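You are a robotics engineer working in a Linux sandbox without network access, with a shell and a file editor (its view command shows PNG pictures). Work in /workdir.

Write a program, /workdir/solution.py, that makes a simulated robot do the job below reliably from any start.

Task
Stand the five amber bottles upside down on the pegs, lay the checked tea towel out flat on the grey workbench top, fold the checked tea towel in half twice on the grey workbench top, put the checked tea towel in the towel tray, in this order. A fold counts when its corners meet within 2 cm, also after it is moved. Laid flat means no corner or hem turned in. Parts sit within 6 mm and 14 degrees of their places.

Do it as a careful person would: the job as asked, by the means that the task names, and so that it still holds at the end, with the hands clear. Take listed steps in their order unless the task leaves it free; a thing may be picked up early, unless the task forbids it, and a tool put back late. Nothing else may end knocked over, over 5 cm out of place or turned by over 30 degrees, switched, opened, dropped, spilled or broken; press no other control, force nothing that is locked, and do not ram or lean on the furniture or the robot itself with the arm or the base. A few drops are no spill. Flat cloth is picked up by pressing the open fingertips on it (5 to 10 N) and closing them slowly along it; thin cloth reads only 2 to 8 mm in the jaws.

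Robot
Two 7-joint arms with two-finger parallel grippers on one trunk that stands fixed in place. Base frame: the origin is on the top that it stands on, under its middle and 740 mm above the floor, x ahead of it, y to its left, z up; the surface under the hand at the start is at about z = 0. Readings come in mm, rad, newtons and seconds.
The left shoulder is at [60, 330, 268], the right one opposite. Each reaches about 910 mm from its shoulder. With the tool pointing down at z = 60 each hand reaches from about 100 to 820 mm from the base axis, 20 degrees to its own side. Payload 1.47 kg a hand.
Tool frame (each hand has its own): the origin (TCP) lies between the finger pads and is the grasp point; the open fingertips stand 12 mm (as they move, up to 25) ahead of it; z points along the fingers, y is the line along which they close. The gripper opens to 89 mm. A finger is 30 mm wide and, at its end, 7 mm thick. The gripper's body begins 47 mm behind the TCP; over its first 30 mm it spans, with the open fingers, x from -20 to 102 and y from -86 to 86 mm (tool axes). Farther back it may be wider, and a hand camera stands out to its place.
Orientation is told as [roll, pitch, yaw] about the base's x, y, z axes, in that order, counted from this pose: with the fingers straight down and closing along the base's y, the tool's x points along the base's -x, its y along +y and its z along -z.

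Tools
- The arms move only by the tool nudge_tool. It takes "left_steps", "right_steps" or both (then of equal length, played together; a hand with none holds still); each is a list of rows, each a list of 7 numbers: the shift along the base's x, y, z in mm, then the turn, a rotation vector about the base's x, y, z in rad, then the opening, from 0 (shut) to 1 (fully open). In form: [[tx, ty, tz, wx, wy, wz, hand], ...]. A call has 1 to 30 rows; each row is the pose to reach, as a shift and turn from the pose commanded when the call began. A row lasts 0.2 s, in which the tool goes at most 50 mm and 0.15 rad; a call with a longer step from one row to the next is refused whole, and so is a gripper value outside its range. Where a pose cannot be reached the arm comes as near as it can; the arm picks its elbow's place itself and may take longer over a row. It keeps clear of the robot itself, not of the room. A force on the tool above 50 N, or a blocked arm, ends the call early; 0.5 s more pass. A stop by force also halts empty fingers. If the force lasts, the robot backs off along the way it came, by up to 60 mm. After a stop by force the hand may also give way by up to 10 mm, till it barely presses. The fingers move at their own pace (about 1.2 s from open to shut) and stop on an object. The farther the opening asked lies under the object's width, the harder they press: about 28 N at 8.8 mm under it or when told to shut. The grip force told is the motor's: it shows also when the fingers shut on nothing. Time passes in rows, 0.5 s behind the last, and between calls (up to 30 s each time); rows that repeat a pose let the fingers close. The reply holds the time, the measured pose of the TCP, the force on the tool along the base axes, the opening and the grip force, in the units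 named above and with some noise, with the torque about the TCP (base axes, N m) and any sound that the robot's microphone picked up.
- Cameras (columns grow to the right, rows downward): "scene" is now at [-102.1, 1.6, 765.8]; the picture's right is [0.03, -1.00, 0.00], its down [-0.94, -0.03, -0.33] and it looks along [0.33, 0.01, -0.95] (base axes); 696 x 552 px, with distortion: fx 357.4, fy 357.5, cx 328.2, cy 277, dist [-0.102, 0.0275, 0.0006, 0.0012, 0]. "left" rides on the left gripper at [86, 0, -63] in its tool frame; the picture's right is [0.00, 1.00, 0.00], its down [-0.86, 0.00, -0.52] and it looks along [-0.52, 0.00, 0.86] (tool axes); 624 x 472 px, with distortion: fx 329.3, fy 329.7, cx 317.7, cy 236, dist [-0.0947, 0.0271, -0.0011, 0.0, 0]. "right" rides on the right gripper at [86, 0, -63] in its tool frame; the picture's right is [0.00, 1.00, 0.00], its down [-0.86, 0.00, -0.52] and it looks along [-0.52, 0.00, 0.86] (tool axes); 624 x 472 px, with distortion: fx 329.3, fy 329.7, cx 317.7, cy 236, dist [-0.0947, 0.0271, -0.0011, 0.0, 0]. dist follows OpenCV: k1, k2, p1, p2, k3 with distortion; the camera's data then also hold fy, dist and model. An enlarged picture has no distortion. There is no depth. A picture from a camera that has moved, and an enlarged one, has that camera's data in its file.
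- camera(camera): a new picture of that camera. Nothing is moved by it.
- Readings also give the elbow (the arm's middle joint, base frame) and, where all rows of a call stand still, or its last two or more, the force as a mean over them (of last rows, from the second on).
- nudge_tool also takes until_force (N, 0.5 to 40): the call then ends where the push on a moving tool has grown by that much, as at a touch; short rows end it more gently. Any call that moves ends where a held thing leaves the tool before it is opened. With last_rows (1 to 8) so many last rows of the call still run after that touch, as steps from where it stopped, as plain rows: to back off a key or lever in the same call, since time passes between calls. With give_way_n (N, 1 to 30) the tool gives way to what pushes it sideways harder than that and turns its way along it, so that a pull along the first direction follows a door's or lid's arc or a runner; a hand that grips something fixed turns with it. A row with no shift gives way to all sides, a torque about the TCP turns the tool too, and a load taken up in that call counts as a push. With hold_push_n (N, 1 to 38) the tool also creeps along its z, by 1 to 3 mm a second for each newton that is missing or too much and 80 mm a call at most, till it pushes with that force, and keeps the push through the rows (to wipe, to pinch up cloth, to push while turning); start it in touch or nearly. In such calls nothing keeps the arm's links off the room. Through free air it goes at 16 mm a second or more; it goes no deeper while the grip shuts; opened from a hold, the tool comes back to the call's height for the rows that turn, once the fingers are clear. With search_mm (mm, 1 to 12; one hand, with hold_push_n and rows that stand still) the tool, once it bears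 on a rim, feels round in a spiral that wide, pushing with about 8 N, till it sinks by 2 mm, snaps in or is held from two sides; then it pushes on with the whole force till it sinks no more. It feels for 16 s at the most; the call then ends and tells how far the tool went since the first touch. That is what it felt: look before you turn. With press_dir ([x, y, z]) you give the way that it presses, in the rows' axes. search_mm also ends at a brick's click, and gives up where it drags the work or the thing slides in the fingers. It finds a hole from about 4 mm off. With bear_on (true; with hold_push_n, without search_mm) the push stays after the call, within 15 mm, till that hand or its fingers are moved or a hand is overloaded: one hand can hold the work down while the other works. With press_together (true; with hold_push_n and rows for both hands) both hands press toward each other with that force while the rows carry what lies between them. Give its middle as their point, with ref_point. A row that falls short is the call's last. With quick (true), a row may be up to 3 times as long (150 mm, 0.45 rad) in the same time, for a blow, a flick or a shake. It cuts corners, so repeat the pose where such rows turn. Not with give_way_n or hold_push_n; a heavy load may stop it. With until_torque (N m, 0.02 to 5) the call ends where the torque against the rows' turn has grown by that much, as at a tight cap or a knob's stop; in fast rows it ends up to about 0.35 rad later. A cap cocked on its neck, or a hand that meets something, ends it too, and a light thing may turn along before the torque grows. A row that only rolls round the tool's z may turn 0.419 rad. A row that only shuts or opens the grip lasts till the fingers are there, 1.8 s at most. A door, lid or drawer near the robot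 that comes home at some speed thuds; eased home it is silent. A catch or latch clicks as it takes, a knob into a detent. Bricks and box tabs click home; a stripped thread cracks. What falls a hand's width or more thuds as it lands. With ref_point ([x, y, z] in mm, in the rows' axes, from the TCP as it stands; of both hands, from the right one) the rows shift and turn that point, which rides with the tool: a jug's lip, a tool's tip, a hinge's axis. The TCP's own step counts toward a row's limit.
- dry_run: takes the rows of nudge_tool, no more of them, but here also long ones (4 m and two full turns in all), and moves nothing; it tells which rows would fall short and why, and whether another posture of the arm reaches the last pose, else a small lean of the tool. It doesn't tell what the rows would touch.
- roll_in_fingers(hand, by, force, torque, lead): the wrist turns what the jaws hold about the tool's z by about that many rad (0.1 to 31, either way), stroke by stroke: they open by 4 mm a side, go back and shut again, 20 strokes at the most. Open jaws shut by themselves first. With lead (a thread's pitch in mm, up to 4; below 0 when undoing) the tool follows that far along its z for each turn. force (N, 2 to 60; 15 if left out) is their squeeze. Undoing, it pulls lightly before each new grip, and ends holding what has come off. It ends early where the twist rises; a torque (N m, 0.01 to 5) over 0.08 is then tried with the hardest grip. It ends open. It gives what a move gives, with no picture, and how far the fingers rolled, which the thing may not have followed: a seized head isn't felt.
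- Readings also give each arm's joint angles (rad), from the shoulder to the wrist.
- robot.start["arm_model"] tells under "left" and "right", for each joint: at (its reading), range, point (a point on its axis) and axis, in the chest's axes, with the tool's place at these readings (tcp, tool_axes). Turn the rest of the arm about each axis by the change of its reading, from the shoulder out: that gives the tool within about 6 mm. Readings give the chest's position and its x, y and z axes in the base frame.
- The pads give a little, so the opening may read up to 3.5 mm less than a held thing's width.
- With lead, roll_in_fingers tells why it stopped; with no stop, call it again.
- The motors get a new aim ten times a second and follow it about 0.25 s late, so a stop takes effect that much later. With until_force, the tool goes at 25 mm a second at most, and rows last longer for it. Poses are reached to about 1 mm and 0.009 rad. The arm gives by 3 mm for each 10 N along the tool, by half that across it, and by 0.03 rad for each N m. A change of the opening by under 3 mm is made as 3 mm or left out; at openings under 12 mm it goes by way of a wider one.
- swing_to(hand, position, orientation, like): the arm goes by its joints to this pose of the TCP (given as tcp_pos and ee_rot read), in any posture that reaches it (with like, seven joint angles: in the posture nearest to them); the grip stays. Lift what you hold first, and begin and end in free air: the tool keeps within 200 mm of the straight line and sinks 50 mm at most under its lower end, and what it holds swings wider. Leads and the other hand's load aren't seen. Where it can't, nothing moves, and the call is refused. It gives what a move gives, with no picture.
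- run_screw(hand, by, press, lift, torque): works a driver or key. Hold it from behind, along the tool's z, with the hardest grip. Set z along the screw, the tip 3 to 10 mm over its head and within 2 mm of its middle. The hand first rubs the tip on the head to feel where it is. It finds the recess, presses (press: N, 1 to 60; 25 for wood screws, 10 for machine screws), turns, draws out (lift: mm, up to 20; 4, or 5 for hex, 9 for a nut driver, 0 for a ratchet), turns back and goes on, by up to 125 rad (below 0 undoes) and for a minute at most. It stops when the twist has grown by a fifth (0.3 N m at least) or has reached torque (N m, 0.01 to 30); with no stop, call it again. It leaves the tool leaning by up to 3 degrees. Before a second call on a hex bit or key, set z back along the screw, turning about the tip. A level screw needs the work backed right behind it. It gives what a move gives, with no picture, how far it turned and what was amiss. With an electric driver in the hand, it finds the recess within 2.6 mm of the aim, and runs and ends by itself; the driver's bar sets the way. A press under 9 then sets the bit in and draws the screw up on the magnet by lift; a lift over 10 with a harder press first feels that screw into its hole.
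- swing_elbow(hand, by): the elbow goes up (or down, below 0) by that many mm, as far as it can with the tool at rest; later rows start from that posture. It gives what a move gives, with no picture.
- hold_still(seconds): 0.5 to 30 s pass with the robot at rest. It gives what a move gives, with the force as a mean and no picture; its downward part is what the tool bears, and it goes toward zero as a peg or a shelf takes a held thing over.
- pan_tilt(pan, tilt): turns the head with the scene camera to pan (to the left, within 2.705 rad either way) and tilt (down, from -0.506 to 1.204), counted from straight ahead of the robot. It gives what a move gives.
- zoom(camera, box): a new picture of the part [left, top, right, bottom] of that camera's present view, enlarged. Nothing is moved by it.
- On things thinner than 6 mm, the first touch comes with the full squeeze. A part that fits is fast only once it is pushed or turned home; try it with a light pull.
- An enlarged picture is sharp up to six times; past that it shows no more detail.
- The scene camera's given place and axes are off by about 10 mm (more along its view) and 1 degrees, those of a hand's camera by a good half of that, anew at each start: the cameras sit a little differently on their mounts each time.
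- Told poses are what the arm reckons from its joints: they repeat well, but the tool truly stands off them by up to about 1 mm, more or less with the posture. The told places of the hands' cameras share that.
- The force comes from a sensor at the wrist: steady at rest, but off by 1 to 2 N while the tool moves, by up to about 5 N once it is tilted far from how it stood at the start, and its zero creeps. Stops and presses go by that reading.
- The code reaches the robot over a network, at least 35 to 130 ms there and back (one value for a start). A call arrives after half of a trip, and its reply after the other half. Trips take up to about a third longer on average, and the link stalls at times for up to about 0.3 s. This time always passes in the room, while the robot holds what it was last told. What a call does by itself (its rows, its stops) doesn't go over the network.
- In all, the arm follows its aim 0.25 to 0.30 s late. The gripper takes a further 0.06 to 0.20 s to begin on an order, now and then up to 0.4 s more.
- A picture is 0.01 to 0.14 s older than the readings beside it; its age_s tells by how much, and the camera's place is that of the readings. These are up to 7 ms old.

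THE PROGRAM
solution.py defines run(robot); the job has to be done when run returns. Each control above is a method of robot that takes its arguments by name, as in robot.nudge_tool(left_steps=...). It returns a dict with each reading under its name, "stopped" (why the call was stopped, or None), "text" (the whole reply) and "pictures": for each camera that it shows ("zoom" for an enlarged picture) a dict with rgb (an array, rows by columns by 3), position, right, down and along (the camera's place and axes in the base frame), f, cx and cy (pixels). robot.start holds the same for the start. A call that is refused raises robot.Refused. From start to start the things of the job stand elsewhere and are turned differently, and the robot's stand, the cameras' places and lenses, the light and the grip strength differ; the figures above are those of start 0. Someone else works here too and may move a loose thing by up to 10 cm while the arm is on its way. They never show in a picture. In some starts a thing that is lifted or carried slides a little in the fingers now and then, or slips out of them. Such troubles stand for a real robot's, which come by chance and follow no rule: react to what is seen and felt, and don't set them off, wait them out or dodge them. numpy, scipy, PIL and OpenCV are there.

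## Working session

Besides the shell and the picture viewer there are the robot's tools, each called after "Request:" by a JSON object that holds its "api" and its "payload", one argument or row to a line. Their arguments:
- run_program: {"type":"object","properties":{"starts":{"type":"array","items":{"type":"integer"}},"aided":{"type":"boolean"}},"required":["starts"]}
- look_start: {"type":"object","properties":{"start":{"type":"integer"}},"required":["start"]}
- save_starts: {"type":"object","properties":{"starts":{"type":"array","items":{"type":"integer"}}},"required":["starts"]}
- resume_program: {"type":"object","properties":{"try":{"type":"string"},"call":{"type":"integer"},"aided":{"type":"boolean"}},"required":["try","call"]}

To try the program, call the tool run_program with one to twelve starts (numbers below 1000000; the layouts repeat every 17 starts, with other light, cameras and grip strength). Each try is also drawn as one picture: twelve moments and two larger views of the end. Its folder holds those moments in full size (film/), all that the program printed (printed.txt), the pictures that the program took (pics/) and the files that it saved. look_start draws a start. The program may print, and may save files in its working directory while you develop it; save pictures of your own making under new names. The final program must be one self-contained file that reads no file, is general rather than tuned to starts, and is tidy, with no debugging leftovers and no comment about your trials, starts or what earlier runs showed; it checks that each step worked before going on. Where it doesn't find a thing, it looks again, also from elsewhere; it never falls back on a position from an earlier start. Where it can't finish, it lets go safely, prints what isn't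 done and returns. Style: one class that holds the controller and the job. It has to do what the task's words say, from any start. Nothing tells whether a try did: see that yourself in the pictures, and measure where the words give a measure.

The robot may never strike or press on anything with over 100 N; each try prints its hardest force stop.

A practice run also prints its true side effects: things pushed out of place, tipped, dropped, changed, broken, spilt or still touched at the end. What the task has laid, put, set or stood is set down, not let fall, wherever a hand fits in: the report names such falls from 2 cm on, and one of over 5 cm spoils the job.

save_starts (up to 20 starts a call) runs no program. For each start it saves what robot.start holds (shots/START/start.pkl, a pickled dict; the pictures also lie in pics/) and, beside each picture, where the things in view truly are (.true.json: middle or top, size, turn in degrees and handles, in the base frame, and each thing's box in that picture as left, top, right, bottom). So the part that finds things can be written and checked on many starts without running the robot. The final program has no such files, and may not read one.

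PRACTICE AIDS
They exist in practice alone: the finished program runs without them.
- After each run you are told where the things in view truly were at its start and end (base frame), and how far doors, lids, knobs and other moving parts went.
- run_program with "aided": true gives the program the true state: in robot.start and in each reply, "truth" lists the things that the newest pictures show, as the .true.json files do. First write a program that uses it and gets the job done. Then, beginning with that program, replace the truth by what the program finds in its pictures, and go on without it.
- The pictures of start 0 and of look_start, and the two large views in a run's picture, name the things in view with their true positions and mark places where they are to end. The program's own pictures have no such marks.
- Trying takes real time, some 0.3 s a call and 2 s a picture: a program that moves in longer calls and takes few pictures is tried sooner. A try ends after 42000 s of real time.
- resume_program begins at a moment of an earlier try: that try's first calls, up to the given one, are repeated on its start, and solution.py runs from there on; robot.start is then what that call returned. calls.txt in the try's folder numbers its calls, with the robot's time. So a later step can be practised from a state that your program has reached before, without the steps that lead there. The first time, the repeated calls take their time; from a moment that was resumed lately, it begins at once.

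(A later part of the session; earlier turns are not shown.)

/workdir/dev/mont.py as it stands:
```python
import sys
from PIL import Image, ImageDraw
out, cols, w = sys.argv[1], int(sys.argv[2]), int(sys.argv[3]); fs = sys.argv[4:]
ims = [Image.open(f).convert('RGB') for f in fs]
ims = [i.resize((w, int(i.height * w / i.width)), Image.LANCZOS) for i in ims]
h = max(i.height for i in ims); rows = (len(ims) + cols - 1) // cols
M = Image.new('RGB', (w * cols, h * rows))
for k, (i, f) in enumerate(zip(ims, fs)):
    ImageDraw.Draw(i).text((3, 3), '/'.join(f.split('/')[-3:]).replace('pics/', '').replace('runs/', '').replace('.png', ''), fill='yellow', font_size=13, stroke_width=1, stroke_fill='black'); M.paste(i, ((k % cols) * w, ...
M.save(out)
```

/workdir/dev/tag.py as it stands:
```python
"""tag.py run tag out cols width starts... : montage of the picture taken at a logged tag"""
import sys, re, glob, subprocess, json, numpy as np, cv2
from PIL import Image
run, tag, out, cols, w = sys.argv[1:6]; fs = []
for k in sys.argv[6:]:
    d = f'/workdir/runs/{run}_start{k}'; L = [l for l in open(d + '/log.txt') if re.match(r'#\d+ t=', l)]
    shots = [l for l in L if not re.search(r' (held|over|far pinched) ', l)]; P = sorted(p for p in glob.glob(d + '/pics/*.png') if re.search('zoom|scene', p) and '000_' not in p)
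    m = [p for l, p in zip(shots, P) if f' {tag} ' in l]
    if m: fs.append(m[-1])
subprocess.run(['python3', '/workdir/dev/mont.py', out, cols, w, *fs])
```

Request:
{"api": "run_program", "payload": {
  "starts": [13,9,5,3,2,7,12,0,1,8,11,14],
  "aided": true
}}

```text
start 13: the program ran to its end; ended at 113 s after 43 calls; force stops 2, the hardest at 61 N; side effects: none; picture: runs/012_start13/film.png
truly, at the start (base frame, mm): draining rack middle [227.0, -244.0, 52.0], turned -95.0 degrees; amber bottle middle [378.0, -404.0, 27.0], turned 82.0 degrees; amber bottle middle [386.0, -350.0, 27.0], turned 82.0 degrees; amber bottle middle [393.0, -298.0, 27.0], turned 82.0 degrees; amber bottle middle [401.0, -247.0, 27.0], turned 82.0 degrees; amber bottle middle [407.0, -198.0, 27.0], turned 82.0 degrees; checked tea towel middle [261.0, 110.0, 19.0], its own corners [[270.0, -32.0, 1.0], [325.0, 89.0, 2.0], [210.0, 199.0, 1.0], [190.0, 66.0, 1.0]], 27% lying open; grey workbench top top [123.0, 28.0, 0.0], turned 90.0 degrees; towel tray top [345.0, 426.0, 4.0], turned 91.0 degrees; rinsing board middle [320.0, -289.0, 8.0], turned 82.0 degrees; towel tray middle [345.0, 426.0, 13.0], turned 91.0 degrees
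truly, at the end (base frame, mm): draining rack middle [227.0, -244.0, 52.0], turned -95.0 degrees; amber bottle middle [378.0, -404.0, 27.0], turned 82.0 degrees; amber bottle middle [386.0, -350.0, 27.0], turned 82.0 degrees; amber bottle middle [393.0, -298.0, 27.0], turned 82.0 degrees; amber bottle middle [401.0, -247.0, 27.0], turned 82.0 degrees; amber bottle middle [407.0, -198.0, 27.0], turned 82.0 degrees; checked tea towel middle [284.0, 148.0, 3.0], its own corners [[499.0, 2.0, 16.0], [54.0, 35.0, 1.0], [132.0, 149.0, 1.0], [491.0, 283.0, 6.0]], 73% lying open; grey workbench top top [123.0, 28.0, 0.0], turned 90.0 degrees; towel tray top [345.0, 426.0, 4.0], turned 91.0 degrees; towel tray middle [345.0, 426.0, 13.0], turned 91.0 degrees; rinsing board middle [320.0, -289.0, 8.0], turned 82.0 degrees

start 9: the program ran to its end; ended at 152 s after 53 calls; force stops 0; side effects: none; picture: runs/012_start9/film.png
truly, at the start (base frame, mm): draining rack middle [281.0, -339.0, 52.0], turned 104.0 degrees; amber bottle middle [456.0, -404.0, 27.0], turned 94.0 degrees; amber bottle middle [452.0, -349.0, 27.0], turned 94.0 degrees; amber bottle middle [448.0, -297.0, 27.0], turned 94.0 degrees; amber bottle middle [444.0, -245.0, 27.0], turned 94.0 degrees; amber bottle middle [441.0, -196.0, 27.0], turned 94.0 degrees; checked tea towel middle [261.0, 110.0, 19.0], its own corners [[270.0, -32.0, 1.0], [325.0, 89.0, 2.0], [210.0, 199.0, 1.0], [190.0, 66.0, 1.0]], 27% lying open; grey workbench top top [123.0, 28.0, 0.0], turned 90.0 degrees; towel tray top [347.0, 418.0, 4.0], turned 92.0 degrees; rinsing board middle [374.0, -304.0, 8.0], turned 94.0 degrees
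truly, at the end (base frame, mm): draining rack middle [281.0, -339.0, 52.0], turned 104.0 degrees; amber bottle middle [456.0, -404.0, 27.0], turned 94.0 degrees; amber bottle middle [452.0, -349.0, 27.0], turned 94.0 degrees; amber bottle middle [448.0, -297.0, 27.0], turned 94.0 degrees; amber bottle middle [444.0, -245.0, 27.0], turned 94.0 degrees; amber bottle middle [441.0, -196.0, 27.0], turned 94.0 degrees; checked tea towel middle [359.0, 69.0, 10.0], its own corners [[485.0, -7.0, 9.0], [395.0, -34.0, 1.0], [357.0, 84.0, 1.0], [478.0, 51.0, 1.0]], 30% lying open; grey workbench top top [123.0, 28.0, 0.0], turned 90.0 degrees; towel tray top [347.0, 418.0, 4.0], turned 92.0 degrees; towel tray middle [347.0, 418.0, 13.0], turned 92.0 degrees; rinsing board middle [374.0, -304.0, 8.0], turned 94.0 degrees

start 5: the program ran to its end; ended at 84 s after 33 calls; force stops 0; side effects: none; picture: runs/012_start5/film.png
truly, at the start (base frame, mm): draining rack middle [228.0, -278.0, 52.0], turned 76.0 degrees; amber bottle middle [409.0, -381.0, 27.0], turned 88.0 degrees; amber bottle middle [411.0, -326.0, 27.0], turned 88.0 degrees; amber bottle middle [413.0, -274.0, 27.0], turned 88.0 degrees; amber bottle middle [414.0, -222.0, 27.0], turned 88.0 degrees; amber bottle middle [416.0, -173.0, 27.0], turned 88.0 degrees; checked tea towel middle [261.0, 110.0, 19.0], its own corners [[270.0, -32.0, 1.0], [325.0, 89.0, 2.0], [210.0, 199.0, 1.0], [190.0, 66.0, 1.0]], 27% lying open; grey workbench top top [123.0, 28.0, 0.0], turned 90.0 degrees; towel tray top [348.0, 367.0, 4.0], turned 87.0 degrees; rinsing board middle [339.0, -273.0, 8.0], turned 88.0 degrees; towel tray middle [348.0, 367.0, 13.0], turned 87.0 degrees
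truly, at the end (base frame, mm): draining rack middle [228.0, -278.0, 52.0], turned 76.0 degrees; amber bottle middle [409.0, -381.0, 27.0], turned 88.0 degrees; amber bottle middle [411.0, -326.0, 27.0], turned 88.0 degrees; amber bottle middle [413.0, -274.0, 27.0], turned 88.0 degrees; amber bottle middle [414.0, -222.0, 27.0], turned 88.0 degrees; amber bottle middle [416.0, -173.0, 27.0], turned 88.0 degrees; checked tea towel middle [295.0, 90.0, 2.0], its own corners [[111.0, -87.0, 1.0], [529.0, -5.0, 2.0], [509.0, 154.0, 4.0], [152.0, 120.0, 1.0]], 73% lying open; grey workbench top top [123.0, 28.0, 0.0], turned 90.0 degrees; towel tray top [348.0, 367.0, 4.0], turned 87.0 degrees; towel tray middle [348.0, 367.0, 13.0], turned 87.0 degrees; rinsing board middle [339.0, -273.0, 8.0], turned 88.0 degrees

start 3: the program ran to its end; ended at 176 s after 62 calls; force stops 0; side effects: none; picture: runs/012_start3/film.png
truly, at the start (base frame, mm): draining rack middle [264.0, -240.0, 52.0], turned 164.0 degrees; amber bottle middle [453.0, -377.0, 27.0], turned 87.0 degrees; amber bottle middle [456.0, -322.0, 27.0], turned 87.0 degrees; amber bottle middle [459.0, -270.0, 27.0], turned 87.0 degrees; amber bottle middle [462.0, -218.0, 27.0], turned 87.0 degrees; amber bottle middle [465.0, -169.0, 27.0], turned 87.0 degrees; checked tea towel middle [261.0, 110.0, 19.0], its own corners [[270.0, -32.0, 1.0], [325.0, 89.0, 2.0], [210.0, 199.0, 1.0], [190.0, 66.0, 1.0]], 27% lying open; grey workbench top top [123.0, 28.0, 0.0], turned 90.0 degrees; towel tray top [324.0, 399.0, 4.0], turned 91.0 degrees; rinsing board middle [385.0, -267.0, 8.0], turned 87.0 degrees; towel tray middle [324.0, 399.0, 13.0], turned 91.0 degrees
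truly, at the end (base frame, mm): draining rack middle [264.0, -240.0, 52.0], turned 164.0 degrees; amber bottle middle [453.0, -377.0, 27.0], turned 87.0 degrees; amber bottle middle [456.0, -322.0, 27.0], turned 87.0 degrees; amber bottle middle [459.0, -270.0, 27.0], turned 87.0 degrees; amber bottle middle [462.0, -218.0, 27.0], turned 87.0 degrees; amber bottle middle [465.0, -167.0, 27.0], turned 87.0 degrees; checked tea towel middle [329.0, 423.0, 15.0], its own corners [[413.0, 327.0, 11.0], [429.0, 365.0, 28.0], [421.0, 390.0, 5.0], [421.0, 373.0, 5.0]], 23% lying open; grey workbench top top [123.0, 28.0, 0.0], turned 90.0 degrees; towel tray top [324.0, 399.0, 4.0], turned 91.0 degrees; rinsing board middle [385.0, -267.0, 8.0], turned 87.0 degrees

start 2: the program ran to its end; ended at 174 s after 62 calls; force stops 0; side effects: none; picture: runs/012_start2/film.png
truly, at the start (base frame, mm): draining rack middle [308.0, -229.0, 52.0], turned -98.0 degrees; amber bottle middle [415.0, -406.0, 27.0], turned 82.0 degrees; amber bottle middle [423.0, -351.0, 27.0], turned 82.0 degrees; amber bottle middle [431.0, -300.0, 27.0], turned 82.0 degrees; amber bottle middle [438.0, -248.0, 27.0], turned 82.0 degrees; amber bottle middle [445.0, -200.0, 27.0], turned 82.0 degrees; checked tea towel middle [261.0, 110.0, 19.0], its own corners [[270.0, -32.0, 1.0], [325.0, 89.0, 2.0], [211.0, 198.0, 1.0], [190.0, 63.0, 1.0]], 27% lying open; grey workbench top top [123.0, 28.0, 0.0], turned 90.0 degrees; towel tray top [348.0, 373.0, 4.0], turned 94.0 degrees; rinsing board middle [357.0, -290.0, 8.0], turned 82.0 degrees; towel tray middle [348.0, 373.0, 13.0], turned 94.0 degrees
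truly, at the end (base frame, mm): draining rack middle [308.0, -229.0, 52.0], turned -98.0 degrees; amber bottle middle [415.0, -406.0, 27.0], turned 82.0 degrees; amber bottle middle [423.0, -351.0, 27.0], turned 82.0 degrees; amber bottle middle [431.0, -300.0, 27.0], turned 82.0 degrees; amber bottle middle [438.0, -248.0, 27.0], turned 82.0 degrees; amber bottle middle [445.0, -200.0, 27.0], turned 82.0 degrees; checked tea towel middle [307.0, 311.0, 18.0], its own corners [[397.0, 365.0, 5.0], [200.0, 171.0, 11.0], [293.0, 161.0, 2.0], [249.0, 436.0, 5.0]], 34% lying open; grey workbench top top [123.0, 28.0, 0.0], turned 90.0 degrees; towel tray top [348.0, 373.0, 4.0], turned 94.0 degrees; rinsing board middle [357.0, -290.0, 8.0], turned 82.0 degrees; towel tray middle [348.0, 373.0, 13.0], turned 94.0 degrees

start 7: the program ran to its end; ended at 156 s after 60 calls; force stops 0; side effects: none; picture: runs/012_start7/film.png
truly, at the start (base frame, mm): draining rack middle [299.0, -253.0, 52.0], turned 112.0 degrees; amber bottle middle [445.0, -392.0, 27.0], turned 96.0 degrees; amber bottle middle [440.0, -337.0, 27.0], turned 96.0 degrees; amber bottle middle [435.0, -285.0, 27.0], turned 96.0 degrees; amber bottle middle [430.0, -233.0, 27.0], turned 96.0 degrees; amber bottle middle [425.0, -185.0, 27.0], turned 96.0 degrees; checked tea towel middle [261.0, 110.0, 19.0], its own corners [[270.0, -32.0, 1.0], [325.0, 89.0, 2.0], [210.0, 199.0, 1.0], [190.0, 66.0, 1.0]], 27% lying open; grey workbench top top [123.0, 28.0, 0.0], turned 90.0 degrees; towel tray top [360.0, 373.0, 4.0], turned 87.0 degrees; rinsing board middle [361.0, -294.0, 8.0], turned 96.0 degrees; towel tray middle [360.0, 373.0, 13.0], turned 87.0 degrees
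truly, at the end (base frame, mm): draining rack middle [299.0, -253.0, 52.0], turned 112.0 degrees; amber bottle middle [445.0, -392.0, 27.0], turned 96.0 degrees; amber bottle middle [440.0, -337.0, 27.0], turned 96.0 degrees; amber bottle middle [435.0, -285.0, 27.0], turned 96.0 degrees; amber bottle middle [430.0, -233.0, 27.0], turned 96.0 degrees; amber bottle middle [425.0, -185.0, 27.0], turned 96.0 degrees; checked tea towel middle [370.0, 369.0, 17.0], its own corners [[433.0, 315.0, 8.0], [463.0, 260.0, 5.0], [482.0, 343.0, 7.0], [391.0, 368.0, 5.0]], 30% lying open; grey workbench top top [123.0, 28.0, 0.0], turned 90.0 degrees; towel tray top [360.0, 373.0, 4.0], turned 87.0 degrees; rinsing board middle [361.0, -294.0, 8.0], turned 96.0 degrees; towel tray middle [360.0, 373.0, 13.0], turned 87.0 degrees

start 12: the program ran to its end; ended at 171 s after 60 calls; force stops 0; side effects: none; picture: runs/012_start12/film.png
truly, at the start (base frame, mm): draining rack middle [369.0, -359.0, 52.0], turned -86.0 degrees; amber bottle middle [464.0, -373.0, 27.0], turned 94.0 degrees; amber bottle middle [460.0, -318.0, 27.0], turned 94.0 degrees; amber bottle middle [457.0, -266.0, 27.0], turned 94.0 degrees; amber bottle middle [453.0, -214.0, 27.0], turned 94.0 degrees; amber bottle middle [450.0, -165.0, 27.0], turned 94.0 degrees; checked tea towel middle [261.0, 110.0, 19.0], its own corners [[270.0, -32.0, 1.0], [325.0, 89.0, 2.0], [210.0, 199.0, 1.0], [190.0, 66.0, 1.0]], 27% lying open; grey workbench top top [123.0, 28.0, 0.0], turned 90.0 degrees; towel tray top [354.0, 383.0, 4.0], turned 95.0 degrees; rinsing board middle [383.0, -272.0, 8.0], turned 94.0 degrees; towel tray middle [354.0, 383.0, 13.0], turned 95.0 degrees
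truly, at the end (base frame, mm): draining rack middle [369.0, -359.0, 52.0], turned -86.0 degrees; amber bottle middle [464.0, -373.0, 27.0], turned 94.0 degrees; amber bottle middle [460.0, -318.0, 27.0], turned 94.0 degrees; amber bottle middle [457.0, -266.0, 27.0], turned 94.0 degrees; amber bottle middle [453.0, -214.0, 27.0], turned 94.0 degrees; amber bottle middle [450.0, -165.0, 27.0], turned 94.0 degrees; checked tea towel middle [354.0, 379.0, 17.0], its own corners [[421.0, 275.0, 10.0], [433.0, 311.0, 15.0], [439.0, 367.0, 5.0], [411.0, 329.0, 9.0]], 21% lying open; grey workbench top top [123.0, 28.0, 0.0], turned 90.0 degrees; towel tray top [354.0, 383.0, 4.0], turned 95.0 degrees; rinsing board middle [383.0, -272.0, 8.0], turned 94.0 degrees; towel tray middle [354.0, 383.0, 13.0], turned 95.0 degrees

start 0: the program ran to its end; ended at 179 s after 62 calls; force stops 0; side effects: none; picture: runs/012_start0/film.png
truly, at the start (base frame, mm): draining rack middle [277.0, -320.0, 52.0], turned -101.0 degrees; amber bottle middle [452.0, -396.0, 27.0], turned 91.0 degrees; amber bottle middle [451.0, -341.0, 27.0], turned 91.0 degrees; amber bottle middle [450.0, -289.0, 27.0], turned 91.0 degrees; amber bottle middle [449.0, -237.0, 27.0], turned 91.0 degrees; amber bottle middle [448.0, -188.0, 27.0], turned 91.0 degrees; checked tea towel middle [263.0, 110.0, 23.0], its own corners [[270.0, -31.0, 1.0], [325.0, 90.0, 2.0], [213.0, 196.0, 16.0], [191.0, 89.0, 1.0]], 26% lying open; grey workbench top top [123.0, 28.0, 0.0], turned 90.0 degrees; towel tray top [328.0, 337.0, 4.0], turned 106.0 degrees; rinsing board middle [376.0, -292.0, 8.0], turned 91.0 degrees; towel tray middle [328.0, 337.0, 13.0], turned 106.0 degrees
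truly, at the end (base frame, mm): draining rack middle [277.0, -320.0, 52.0], turned -101.0 degrees; amber bottle middle [452.0, -396.0, 27.0], turned 91.0 degrees; amber bottle middle [451.0, -341.0, 27.0], turned 91.0 degrees; amber bottle middle [450.0, -289.0, 27.0], turned 91.0 degrees; amber bottle middle [449.0, -237.0, 27.0], turned 91.0 degrees; amber bottle middle [448.0, -188.0, 27.0], turned 91.0 degrees; checked tea towel middle [363.0, 338.0, 15.0], its own corners [[490.0, 308.0, 5.0], [442.0, 289.0, 5.0], [451.0, 270.0, 5.0], [376.0, 288.0, 5.0]], 22% lying open; grey workbench top top [123.0, 28.0, 0.0], turned 90.0 degrees; towel tray top [327.0, 339.0, 4.0], turned 105.0 degrees; rinsing board middle [376.0, -292.0, 8.0], turned 91.0 degrees; towel tray middle [327.0, 339.0, 13.0], turned 105.0 degrees

start 1: the program ran to its end; ended at 188 s after 62 calls; force stops 3, the hardest at 64 N; side effects: towel tray was pushed out of place; picture: runs/012_start1/film.png
truly, at the start (base frame, mm): draining rack middle [242.0, -357.0, 49.0], turned -90.0 degrees; amber bottle middle [464.0, -487.0, 27.0], turned 91.0 degrees; amber bottle middle [462.0, -432.0, 27.0], turned 91.0 degrees; amber bottle middle [461.0, -380.0, 27.0], turned 91.0 degrees; amber bottle middle [460.0, -328.0, 27.0], turned 91.0 degrees; amber bottle middle [459.0, -279.0, 27.0], turned 91.0 degrees; checked tea towel middle [263.0, 8.0, 21.0], its own corners [[270.0, -131.0, 1.0], [324.0, -11.0, 2.0], [210.0, 95.0, 1.0], [187.0, -40.0, 6.0]], 25% lying open; grey workbench top top [123.0, -72.0, 0.0], turned 90.0 degrees; towel tray top [302.0, 237.0, 4.0], turned 82.0 degrees; painted t-shirt middle [160.0, -656.0, 32.0], its own corners (two of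 the hem, then the upper outer ends) [[239.0, -652.0, 1.0], [167.0, -660.0, 1.0], [111.0, -558.0, 1.0], [215.0, -733.0, 1.0]], the middle of its top edge [76.0, -634.0, 5.0], 21% lying open
truly, at the end (base frame, mm): draining rack middle [242.0, -357.0, 49.0], turned -90.0 degrees; amber bottle middle [464.0, -487.0, 27.0], turned 91.0 degrees; amber bottle middle [462.0, -432.0, 27.0], turned 91.0 degrees; amber bottle middle [461.0, -380.0, 27.0], turned 91.0 degrees; amber bottle middle [460.0, -328.0, 27.0], turned 91.0 degrees; amber bottle middle [459.0, -279.0, 27.0], turned 91.0 degrees; checked tea towel middle [235.0, 197.0, 13.0], its own corners [[339.0, 145.0, 5.0], [324.0, 220.0, 5.0], [332.0, 212.0, 5.0], [387.0, 248.0, 5.0]], 29% lying open; grey workbench top top [123.0, -72.0, 0.0], turned 90.0 degrees; towel tray top [242.0, 191.0, 4.0], turned 71.0 degrees; rinsing board middle [387.0, -383.0, 8.0], turned 91.0 degrees; towel tray middle [242.0, 191.0, 13.0], turned 71.0 degrees

start 8: the program ran to its end; ended at 151 s after 53 calls; force stops 0; side effects: none; picture: runs/012_start8/film.png
truly, at the start (base frame, mm): draining rack middle [240.0, -384.0, 50.0], turned -96.0 degrees; amber bottle middle [453.0, -493.0, 27.0], turned 91.0 degrees; amber bottle middle [452.0, -438.0, 27.0], turned 91.0 degrees; amber bottle middle [451.0, -386.0, 27.0], turned 91.0 degrees; amber bottle middle [450.0, -334.0, 27.0], turned 91.0 degrees; amber bottle middle [449.0, -285.0, 27.0], turned 91.0 degrees; checked tea towel middle [261.0, 10.0, 19.0], its own corners [[270.0, -132.0, 1.0], [325.0, -11.0, 2.0], [210.0, 99.0, 1.0], [189.0, -33.0, 1.0]], 27% lying open; grey workbench top top [123.0, -72.0, 0.0], turned 90.0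 degrees; towel tray top [307.0, 286.0, 4.0], turned 85.0 degrees; rinsing board middle [377.0, -389.0, 8.0], turned 91.0 degrees
truly, at the end (base frame, mm): draining rack middle [240.0, -384.0, 50.0], turned -96.0 degrees; amber bottle middle [453.0, -493.0, 27.0], turned 91.0 degrees; amber bottle middle [452.0, -438.0, 27.0], turned 91.0 degrees; amber bottle middle [451.0, -386.0, 27.0], turned 91.0 degrees; amber bottle middle [450.0, -334.0, 27.0], turned 91.0 degrees; amber bottle middle [449.0, -285.0, 27.0], turned 91.0 degrees; checked tea towel middle [345.0, -56.0, 11.0], its own corners [[495.0, -14.0, 1.0], [315.0, -97.0, 1.0], [391.0, 58.0, 4.0], [477.0, 8.0, 17.0]], 33% lying open; grey workbench top top [123.0, -72.0, 0.0], turned 90.0 degrees; towel tray top [307.0, 286.0, 4.0], turned 85.0 degrees; rinsing board middle [377.0, -389.0, 8.0], turned 91.0 degrees; towel tray middle [307.0, 286.0, 13.0], turned 85.0 degrees

start 11: the program ran to its end; ended at 168 s after 62 calls; force stops 0; side effects: none; picture: runs/012_start11/film.png
truly, at the start (base frame, mm): draining rack middle [240.0, -349.0, 52.0], turned 56.0 degrees; amber bottle middle [411.0, -487.0, 27.0], turned 78.0 degrees; amber bottle middle [422.0, -433.0, 27.0], turned 78.0 degrees; amber bottle middle [432.0, -382.0, 27.0], turned 78.0 degrees; amber bottle middle [443.0, -332.0, 27.0], turned 78.0 degrees; amber bottle middle [453.0, -284.0, 27.0], turned 78.0 degrees; checked tea towel middle [261.0, 10.0, 19.0], its own corners [[270.0, -132.0, 1.0], [325.0, -11.0, 2.0], [210.0, 98.0, 1.0], [189.0, -33.0, 1.0]], 27% lying open; grey workbench top top [123.0, -72.0, 0.0], turned 90.0 degrees; towel tray top [309.0, 267.0, 4.0], turned 91.0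 degrees; rinsing board middle [360.0, -369.0, 8.0], turned 78.0 degrees; painted t-shirt middle [160.0, -656.0, 32.0], its own corners (two of the hem, then the upper outer ends) [[239.0, -652.0, 1.0], [167.0, -660.0, 1.0], [111.0, -558.0, 1.0], [215.0, -733.0, 1.0]], the middle of its top edge [76.0, -634.0, 5.0], 21% lying open; towel tray middle [309.0, 267.0, 13.0], turned 91.0 degrees
truly, at the end (base frame, mm): draining rack middle [240.0, -349.0, 52.0], turned 56.0 degrees; amber bottle middle [411.0, -487.0, 27.0], turned 78.0 degrees; amber bottle middle [422.0, -433.0, 27.0], turned 78.0 degrees; amber bottle middle [432.0, -382.0, 27.0], turned 78.0 degrees; amber bottle middle [443.0, -332.0, 27.0], turned 78.0 degrees; amber bottle middle [453.0, -284.0, 27.0], turned 78.0 degrees; checked tea towel middle [330.0, 272.0, 12.0], its own corners [[363.0, 339.0, 5.0], [414.0, 342.0, 18.0], [411.0, 365.0, 17.0], [433.0, 320.0, 5.0]], 25% lying open; grey workbench top top [123.0, -72.0, 0.0], turned 90.0 degrees; towel tray top [309.0, 267.0, 4.0], turned 91.0 degrees; rinsing board middle [360.0, -369.0, 8.0], turned 78.0 degrees; towel tray middle [309.0, 267.0, 13.0], turned 91.0 degrees

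start 14: the program ran to its end; ended at 187 s after 62 calls; force stops 0; side effects: none; picture: runs/012_start14/film.png
truly, at the start (base frame, mm): draining rack middle [292.0, -387.0, 52.0], turned -103.0 degrees; amber bottle middle [437.0, -467.0, 27.0], turned 90.0 degrees; amber bottle middle [437.0, -413.0, 27.0], turned 90.0 degrees; amber bottle middle [437.0, -361.0, 27.0], turned 90.0 degrees; amber bottle middle [437.0, -309.0, 27.0], turned 90.0 degrees; amber bottle middle [437.0, -259.0, 27.0], turned 90.0 degrees; checked tea towel middle [261.0, 10.0, 19.0], its own corners [[270.0, -132.0, 1.0], [325.0, -11.0, 2.0], [210.0, 99.0, 1.0], [189.0, -33.0, 1.0]], 27% lying open; grey workbench top top [123.0, -72.0, 0.0], turned 90.0 degrees; towel tray top [318.0, 278.0, 4.0], turned 94.0 degrees; rinsing board middle [363.0, -362.0, 8.0], turned 90.0 degrees; painted t-shirt middle [160.0, -656.0, 32.0], its own corners (two of the hem, then the upper outer ends) [[239.0, -652.0, 1.0], [167.0, -660.0, 1.0], [111.0, -558.0, 1.0], [215.0, -733.0, 1.0]], the middle of its top edge [76.0, -634.0, 5.0], 21% lying open; towel tray middle [318.0, 278.0, 13.0], turned 94.0 degrees
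truly, at the end (base frame, mm): draining rack middle [292.0, -387.0, 52.0], turned -103.0 degrees; amber bottle middle [437.0, -467.0, 27.0], turned 90.0 degrees; amber bottle middle [437.0, -413.0, 27.0], turned 90.0 degrees; amber bottle middle [437.0, -361.0, 27.0], turned 90.0 degrees; amber bottle middle [437.0, -309.0, 27.0], turned 90.0 degrees; amber bottle middle [437.0, -259.0, 27.0], turned 90.0 degrees; checked tea towel middle [272.0, 285.0, 12.0], its own corners [[353.0, 372.0, 5.0], [358.0, 339.0, 5.0], [357.0, 391.0, 11.0], [384.0, 326.0, 26.0]], 25% lying open; grey workbench top top [123.0, -72.0, 0.0], turned 90.0 degrees; towel tray top [318.0, 278.0, 4.0], turned 94.0 degrees; rinsing board middle [363.0, -362.0, 8.0], turned 90.0 degrees; towel tray middle [318.0, 278.0, 13.0], turned 94.0 degrees
```

```bash
cd /workdir; S="13 9 5 3 2 7 12 0 1 8 11 14"; for t in short high over flat hang1 fold1 hang2 fold2 hang3 tray; do python3 dev/tag.py 012 $t /tmp/$t.png 4 400 $S; done; for k in $S; do echo == $k; grep -E '^span|^w1|^ins|^carry' runs/012_start$k/log.txt | tr '\n' ' '; echo; grep -E ' (over|flat|fold1|p2|fold2) ' runs/012_start$k/log.txt | cut -d' ' -f3- | cut -c1-130; done
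```

```text
== 13
span 482 span 213 w1 60 
over ([[546, -61, -86], [195, 49, 1], [301, 149, 1], [552, 229, -123]], 0.56, 24.0, '') w 60.4 60.4
flat ([[499, 2, 16], [54, 35, 1], [132, 149, 1], [491, 283, 6]], 0.73, 21.0, '') w 39.5 39.5
fold1 ([[499, 2, 16], [54, 35, 1], [132, 149, 1], [491, 283, 6]], 0.73, 21.0, '') w 70.5 70.5
== 9
span 489 span 276 w1 60 ins 20 w2 60 
over ([[560, -91, -96], [196, -86, 1], [195, 228, 1], [564, 196, -91]], 0.79, 8.0, '') w 59.8 59.5
flat ([[521, -92, 13], [76, -85, 1], [72, 227, 1], [508, 206, 23]], 0.98, 23.0, '') w 39.9 39.5
fold1 ([[455, -108, 12], [435, -93, 1], [432, 222, 2], [453, 191, 23]], 0.55, 23.0, '') w 70.0 70.0
p2 ([[455, -108, 12], [435, -93, 1], [432, 222, 2], [453, 191, 23]], 0.55, 23.0, '') w 9.4 10.8
fold2 ([[485, -7, 9], [395, -34, 1], [357, 84, 1], [478, 51, 1]], 0.3, 42.0, '') w 76.3 76.3
== 5
span 497 span 219 
over ([[113, -67, 1], [526, -5, 2], [506, 153, 5], [150, 125, 1]], 0.74, 26.0, '') w 56.0 56.0
flat ([[111, -87, 1], [529, -5, 2], [509, 154, 4], [152, 120, 1]], 0.73, 26.0, '') w 40.0 40.0
== 3
span 476 span 240 w1 44 ins 20 w2 76 carry 0 
over ([[219, -54, 1], [556, -90, -116], [560, 170, -168], [290, 249, 1]], 0.65, 20.0, '') w 60.1 59.6
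flat ([[42, -52, 1], [476, -116, 21], [542, 176, 3], [108, 249, 1]], 0.97, 21.0, '') w 40.0 40.5
fold1 ([[448, -104, 8], [442, -84, 25], [452, 218, 11], [439, 204, 10]], 0.51, 25.0, '') w 70.4 69.5
p2 ([[448, -104, 8], [442, -84, 25], [452, 218, 11], [439, 204, 10]], 0.51, 25.0, '') w 4.0 3.5
fold2 ([[469, -9, 1], [478, 34, 28], [496, 43, 2], [486, 30, 1]], 0.29, 28.0, '') w 75.9 76.3
== 2
span 489 span 267 w1 60 ins 16 w2 60 carry 1 
over ([[554, -84, -109], [201, -70, 1], [198, 234, 2], [551, 221, -106]], 0.76, 8.0, '') w 60.1 59.6
flat ([[528, -80, 10], [77, -71, 1], [73, 236, 1], [519, 228, 16]], 1.0, 16.0, '') w 39.9 39.7
fold1 ([[452, -91, 12], [436, -76, 1], [437, 236, 6], [445, 220, 16]], 0.5, 23.0, '') w 69.9 69.9
p2 ([[452, -91, 12], [436, -76, 1], [437, 236, 6], [445, 220, 16]], 0.5, 23.0, '') w 3.6 12.0
fold2 ([[471, 17, 9], [352, 10, 17], [401, 85, 1], [461, 58, 1]], 0.27, 38.0, '') w 75.6 76.0
== 7
span 482 span 276 w1 60 ins 20 w2 60 carry 2 
over ([[105, -86, 3], [535, -91, 1], [536, 220, 1], [90, 216, 1]], 1.0, 18.0, '') w 56.4 56.0
flat ([[101, -91, 1], [536, -89, 1], [536, 222, 1], [99, 214, 1]], 0.98, 13.0, '') w 40.4 40.0
fold1 ([[442, -79, 12], [434, -67, 4], [417, 244, 1], [439, 224, 18]], 0.51, 30.0, '') w 70.4 70.4
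p2 ([[442, -79, 12], [434, -67, 4], [417, 244, 1], [439, 224, 18]], 0.51, 30.0, '') w 3.6 11.6
fold2 ([[404, -15, 3], [476, 23, 1], [454, 37, 1], [388, 114, 7]], 0.26, 41.0, '') w 76.4 76.0
== 12
span 495 span 276 w1 60 ins 16 w2 76 carry 0 
over ([[102, -94, 2], [527, -101, 2], [537, 210, 2], [99, 198, 1]], 0.98, 20.0, '') w 56.0 56.0
flat ([[95, -98, 1], [529, -100, 2], [538, 211, 2], [98, 206, 1]], 0.98, 15.0, '') w 40.0 40.0
fold1 ([[463, -96, 12], [438, -93, 4], [435, 219, 7], [449, 197, 24]], 0.53, 24.0, '') w 69.6 70.1
p2 ([[463, -96, 12], [438, -93, 4], [435, 219, 7], [449, 197, 24]], 0.53, 24.0, '') w 3.5 6.4
fold2 ([[478, -17, 3], [465, 19, 7], [474, 38, 1], [479, 38, 1]], 0.3, 29.0, '') w 76.0 75.5
== 0
span 488 span 252 w1 44 ins 20 w2 76 carry 1 
over ([[564, -154, -91], [191, -103, 1], [232, 173, 41], [549, 144, -123]], 0.76, 41.0, '') w 60.5 60.0
flat ([[506, -148, 14], [54, -102, 1], [86, 207, 8], [529, 153, 1]], 0.99, 17.0, '') w 39.7 40.0
fold1 ([[455, -144, 14], [451, -139, 2], [452, 174, 1], [453, 166, 3]], 0.52, 14.0, '') w 70.4 70.4
p2 ([[455, -144, 14], [451, -139, 2], [452, 174, 1], [453, 166, 3]], 0.52, 14.0, '') w 3.5 3.5
fold2 ([[485, -25, 12], [477, -22, 1], [450, -48, 1], [483, 3, 1]], 0.27, 34.0, '') w 75.5 76.0
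== 1
span 476 span 207 w1 60 ins 16 w2 60 carry 2 
over ([[551, -185, -93], [202, -89, 1], [315, 64, 1], [556, 112, -146]], 0.53, 42.0, '') w 60.0 60.0
flat ([[474, -260, 30], [73, -64, 1], [260, 35, 1], [555, 9, -65]], 0.75, 47.0, '') w 40.0 40.0
fold1 ([[460, -162, 13], [454, -175, 2], [438, -13, 2], [417, 104, 1]], 0.41, 40.0, '') w 69.9 69.9
p2 ([[460, -162, 13], [454, -175, 2], [438, -13, 2], [417, 104, 1]], 0.41, 40.0, '') w 4.9 3.5
fold2 ([[490, -87, 1], [464, -45, 1], [471, 5, 4], [492, 22, 1]], 0.3, 35.0, '') w 76.3 76.0
== 8
span 489 span 276 w1 60 ins 20 w2 60 
over ([[551, -200, -109], [204, -205, 1], [190, 98, 1], [555, 105, -93]], 0.78, 10.0, '') w 60.5 60.0
flat ([[528, -201, 10], [81, -205, 1], [70, 99, 1], [513, 103, 18]], 0.99, 18.0, '') w 40.5 40.0
fold1 ([[455, -206, 9], [424, -211, 1], [443, 100, 1], [450, 100, 20]], 0.52, 20.0, '') w 70.0 70.0
p2 ([[455, -206, 9], [424, -211, 1], [443, 100, 1], [450, 100, 20]], 0.52, 20.0, '') w 11.5 10.0
fold2 ([[495, -14, 1], [315, -97, 1], [391, 58, 4], [477, 8, 17]], 0.33, 41.0, '') w 75.5 76.0
== 11
span 498 span 275 w1 60 ins 16 w2 76 carry 1 
over ([[556, -191, -94], [192, -168, 1], [199, 135, 4], [560, 107, -100]], 0.79, 14.0, '') w 60.0 59.6
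flat ([[519, -189, 11], [70, -167, 1], [79, 137, 3], [522, 115, 21]], 0.99, 21.0, '') w 40.0 40.0
fold1 ([[456, -190, 11], [432, -181, 1], [428, 130, 3], [454, 118, 20]], 0.53, 20.0, '') w 70.0 70.0
p2 ([[456, -190, 11], [432, -181, 1], [428, 130, 3], [454, 118, 20]], 0.53, 20.0, '') w 4.0 3.2
fold2 ([[495, -6, 1], [462, -2, 2], [441, 24, 1], [479, 3, 23]], 0.27, 41.0, '') w 76.4 75.2
== 14
span 482 span 266 w1 44 ins 20 w2 76 carry 2 
over ([[558, -206, -90], [212, -152, 1], [201, 133, 1], [561, 88, -99]], 0.79, 15.0, '') w 60.0 60.0
flat ([[503, -205, 14], [94, -158, 1], [68, 130, 1], [505, 95, 22]], 0.99, 22.0, '') w 39.9 39.9
fold1 ([[430, -213, 14], [462, -159, 14], [433, 144, 9], [441, 87, 25]], 0.54, 25.0, '') w 70.5 69.9
p2 ([[430, -213, 14], [462, -159, 14], [433, 144, 9], [441, 87, 25]], 0.54, 25.0, '') w 4.8 4.8
fold2 ([[474, 0, 1], [499, -30, 1], [481, 16, 9], [498, -40, 25]], 0.28, 26.0, '') w 75.9 75.9Traceback (most recent call last):
  File "/workdir/dev/mont.py", line 6, in <module>
    h = max(i.height for i in ims); rows = (len(ims) + cols - 1) // cols
ValueError: max() iterable argument is empty
```

View /tmp/over.png

```text
The path /tmp/over.png does not exist. Please provide a valid path.
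```

View /tmp/flat.png

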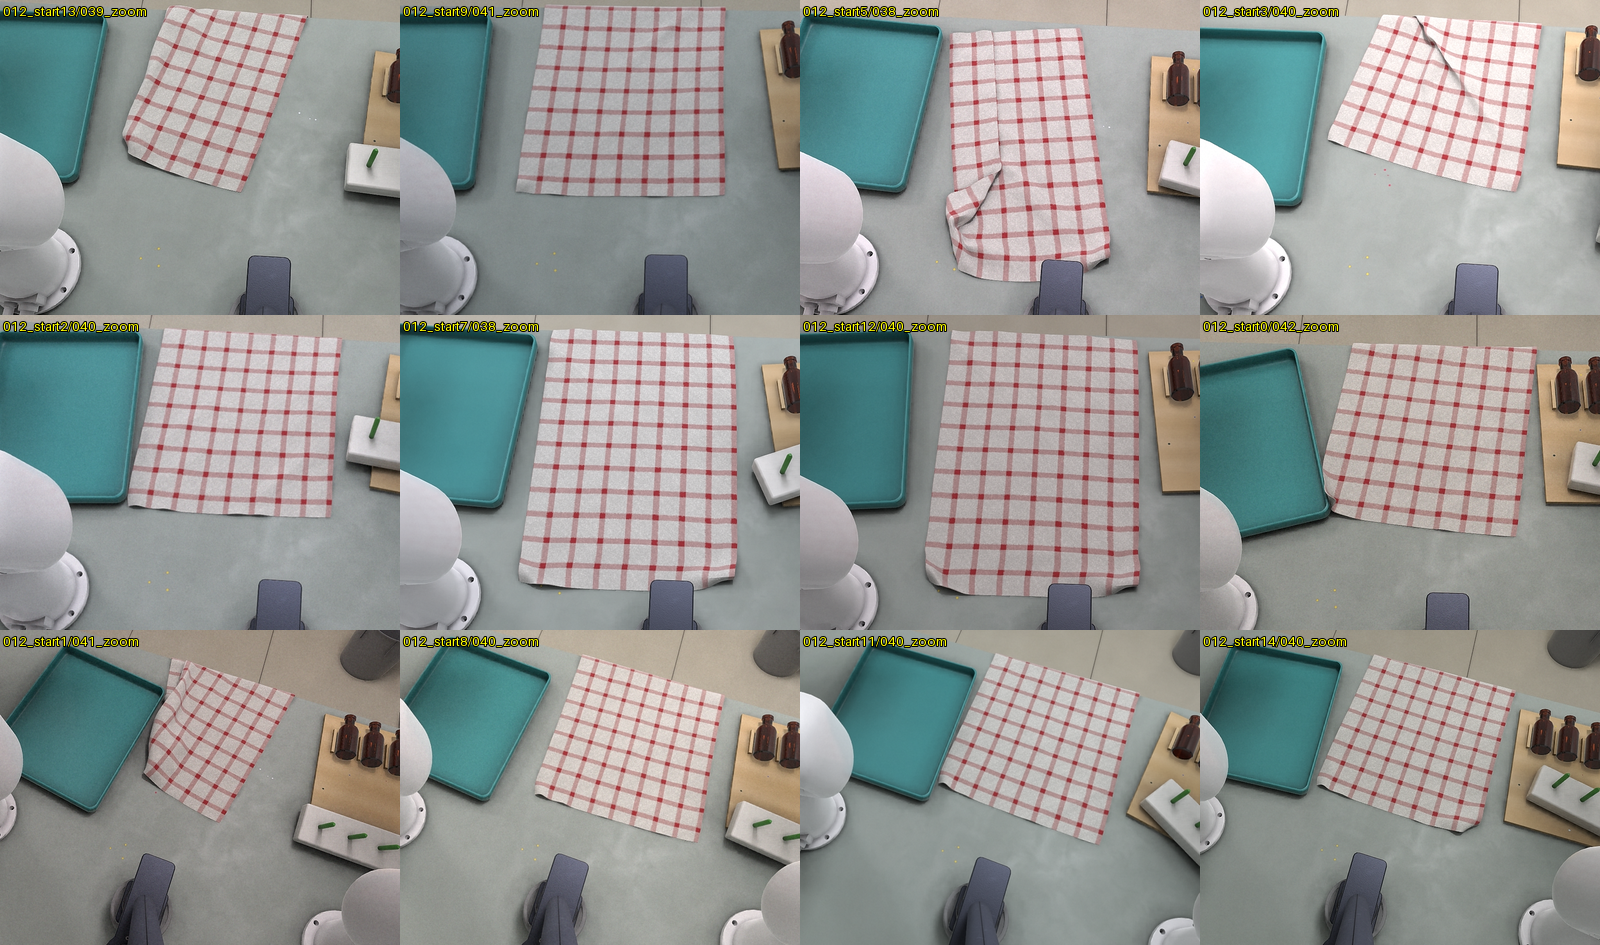

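```bash
cd /workdir; sed -i 's/ (held|over|far pinched) / (held|p2|far pinched) /' dev/tag.py; S="9 3 2 7 12 0 8 11 14"; for t in flat hang1 fold1 hang2 fold2 hang3 tray; do python3 dev/tag.py 012 $t /tmp/$t.png 5 340 $S; done; python3 - <<'E'
from PIL import Image
for out,ts in (('A',['flat','fold1']),('B',['hang2','fold2'])):
    I=[Image.open(f'/tmp/{t}.png') for t in ts]; M=Image.new('RGB',(I[0].width,sum(i.height for i in I))); y=0
    for i in I: M.paste(i,(0,y)); y+=i.height
    M.save(f'/tmp/{out}.png')
E
for k in 3 12 0 11 14 7 2; do echo == $k; grep -E ' (hang1|hang2|hang3|tray) ' runs/012_start$k/log.txt | cut -d' ' -f3- | cut -c1-130; done
```

```text
== 3
hang1 ([[508, -106, 33], [525, -90, 35], [505, 214, 27], [503, 201, 28]], 0.08, 253.0, '') w 2.9 2.4
hang2 ([[452, -21, 1], [464, -77, 38], [489, -32, 29], [474, -29, 35]], 0.08, 182.0, '') w 4.0 3.5
hang3 ([[387, 281, 52], [383, 248, 92], [382, 313, 59], [408, 285, 78]], 0.1, 214.0, '') w 7.3 76.3
tray ([[413, 327, 11], [429, 365, 28], [421, 390, 5], [421, 373, 5]], 0.23, 49.0, '') w 66.4 76.3
== 12
hang1 ([[520, -97, 13], [520, -92, 40], [507, 218, 44], [515, 206, 14]], 0.07, 251.0, '') w 2.9 2.4
hang2 ([[463, -29, 1], [457, -66, 33], [470, -27, 27], [480, -15, 35]], 0.08, 183.0, '') w 3.5 3.5
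hang3 ([[406, 269, 19], [420, 260, 61], [431, 301, 20], [411, 293, 31]], 0.1, 199.0, '') w 4.5 75.5
tray ([[421, 275, 10], [433, 311, 15], [439, 367, 5], [411, 329, 9]], 0.21, 42.0, '') w 66.4 75.5
== 0
hang1 ([[516, -146, 27], [501, -136, 27], [480, 166, 31], [510, 164, 29]], 0.08, 253.0, '') w 2.9 2.9
hang2 ([[475, -105, 28], [473, -89, 29], [450, -54, 1], [475, -67, 37]], 0.06, 183.0, '') w 3.5 3.5
hang3 ([[224, 264, 199], [208, 251, 203], [219, 224, 219], [190, 253, 194]], 0.08, 278.0, '') w 4.0 76.0
tray ([[490, 308, 5], [442, 289, 5], [451, 270, 5], [376, 288, 5]], 0.22, 44.0, '') w 66.4 76.0
== 11
hang1 ([[527, -187, 25], [495, -175, 43], [503, 125, 43], [531, 122, 29]], 0.07, 252.0, '') w 12.4 12.0
hang2 ([[483, 41, 28], [460, 59, 29], [429, 67, 4], [464, 86, 30]], 0.09, 184.0, '') w 4.0 3.2
hang3 ([[165, 328, 209], [183, 331, 245], [189, 352, 249], [206, 324, 223]], 0.09, 272.0, '') w 6.8 75.2
tray ([[363, 339, 5], [414, 342, 18], [411, 365, 17], [433, 320, 5]], 0.25, 47.0, '') w 66.0 75.2
== 14
hang1 ([[523, -211, 50], [504, -155, 18], [499, 146, 52], [520, 92, 34]], 0.09, 254.0, '') w 2.7 2.7
hang2 ([[461, 35, 10], [477, 32, 49], [474, 60, 4], [488, 90, 66]], 0.07, 180.0, '') w 4.8 3.9
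hang3 ([[440, 387, 112], [435, 367, 91], [472, 397, 109], [499, 343, 99]], 0.07, 280.0, '') w 5.1 75.9
tray ([[353, 372, 5], [358, 339, 5], [357, 391, 11], [384, 326, 26]], 0.25, 48.0, '') w 66.0 75.9
== 7
hang1 ([[510, -86, 31], [518, -74, 43], [506, 234, 64], [501, 218, 35]], 0.08, 254.0, '') w 3.2 12.4
hang2 ([[408, -29, 12], [475, -23, 31], [455, -11, 10], [379, 78, 18]], 0.16, 175.0, '') w 3.6 11.6
hang3 ([[458, 303, 80], [533, 284, 52], [506, 349, 5], [443, 371, 5]], 0.1, 272.0, '') w 3.2 76.0
tray ([[433, 315, 8], [463, 260, 5], [482, 343, 7], [391, 368, 5]], 0.3, 48.0, '') w 65.2 76.0
== 2
hang1 ([[510, -85, 28], [506, -74, 32], [516, 235, 35], [530, 216, 33]], 0.08, 252.0, '') w 2.7 2.7
hang2 ([[459, -41, 4], [376, 0, 2], [389, 76, 15], [465, -19, 24]], 0.14, 176.0, '') w 3.6 12.0
hang3 ([[207, 308, 160], [213, 153, 4], [308, 171, 5], [222, 421, 63]], 0.2, 265.0, '') w 7.6 76.0
tray ([[397, 365, 5], [200, 171, 11], [293, 161, 2], [249, 436, 5]], 0.34, 53.0, '') w 65.9 76.0
```

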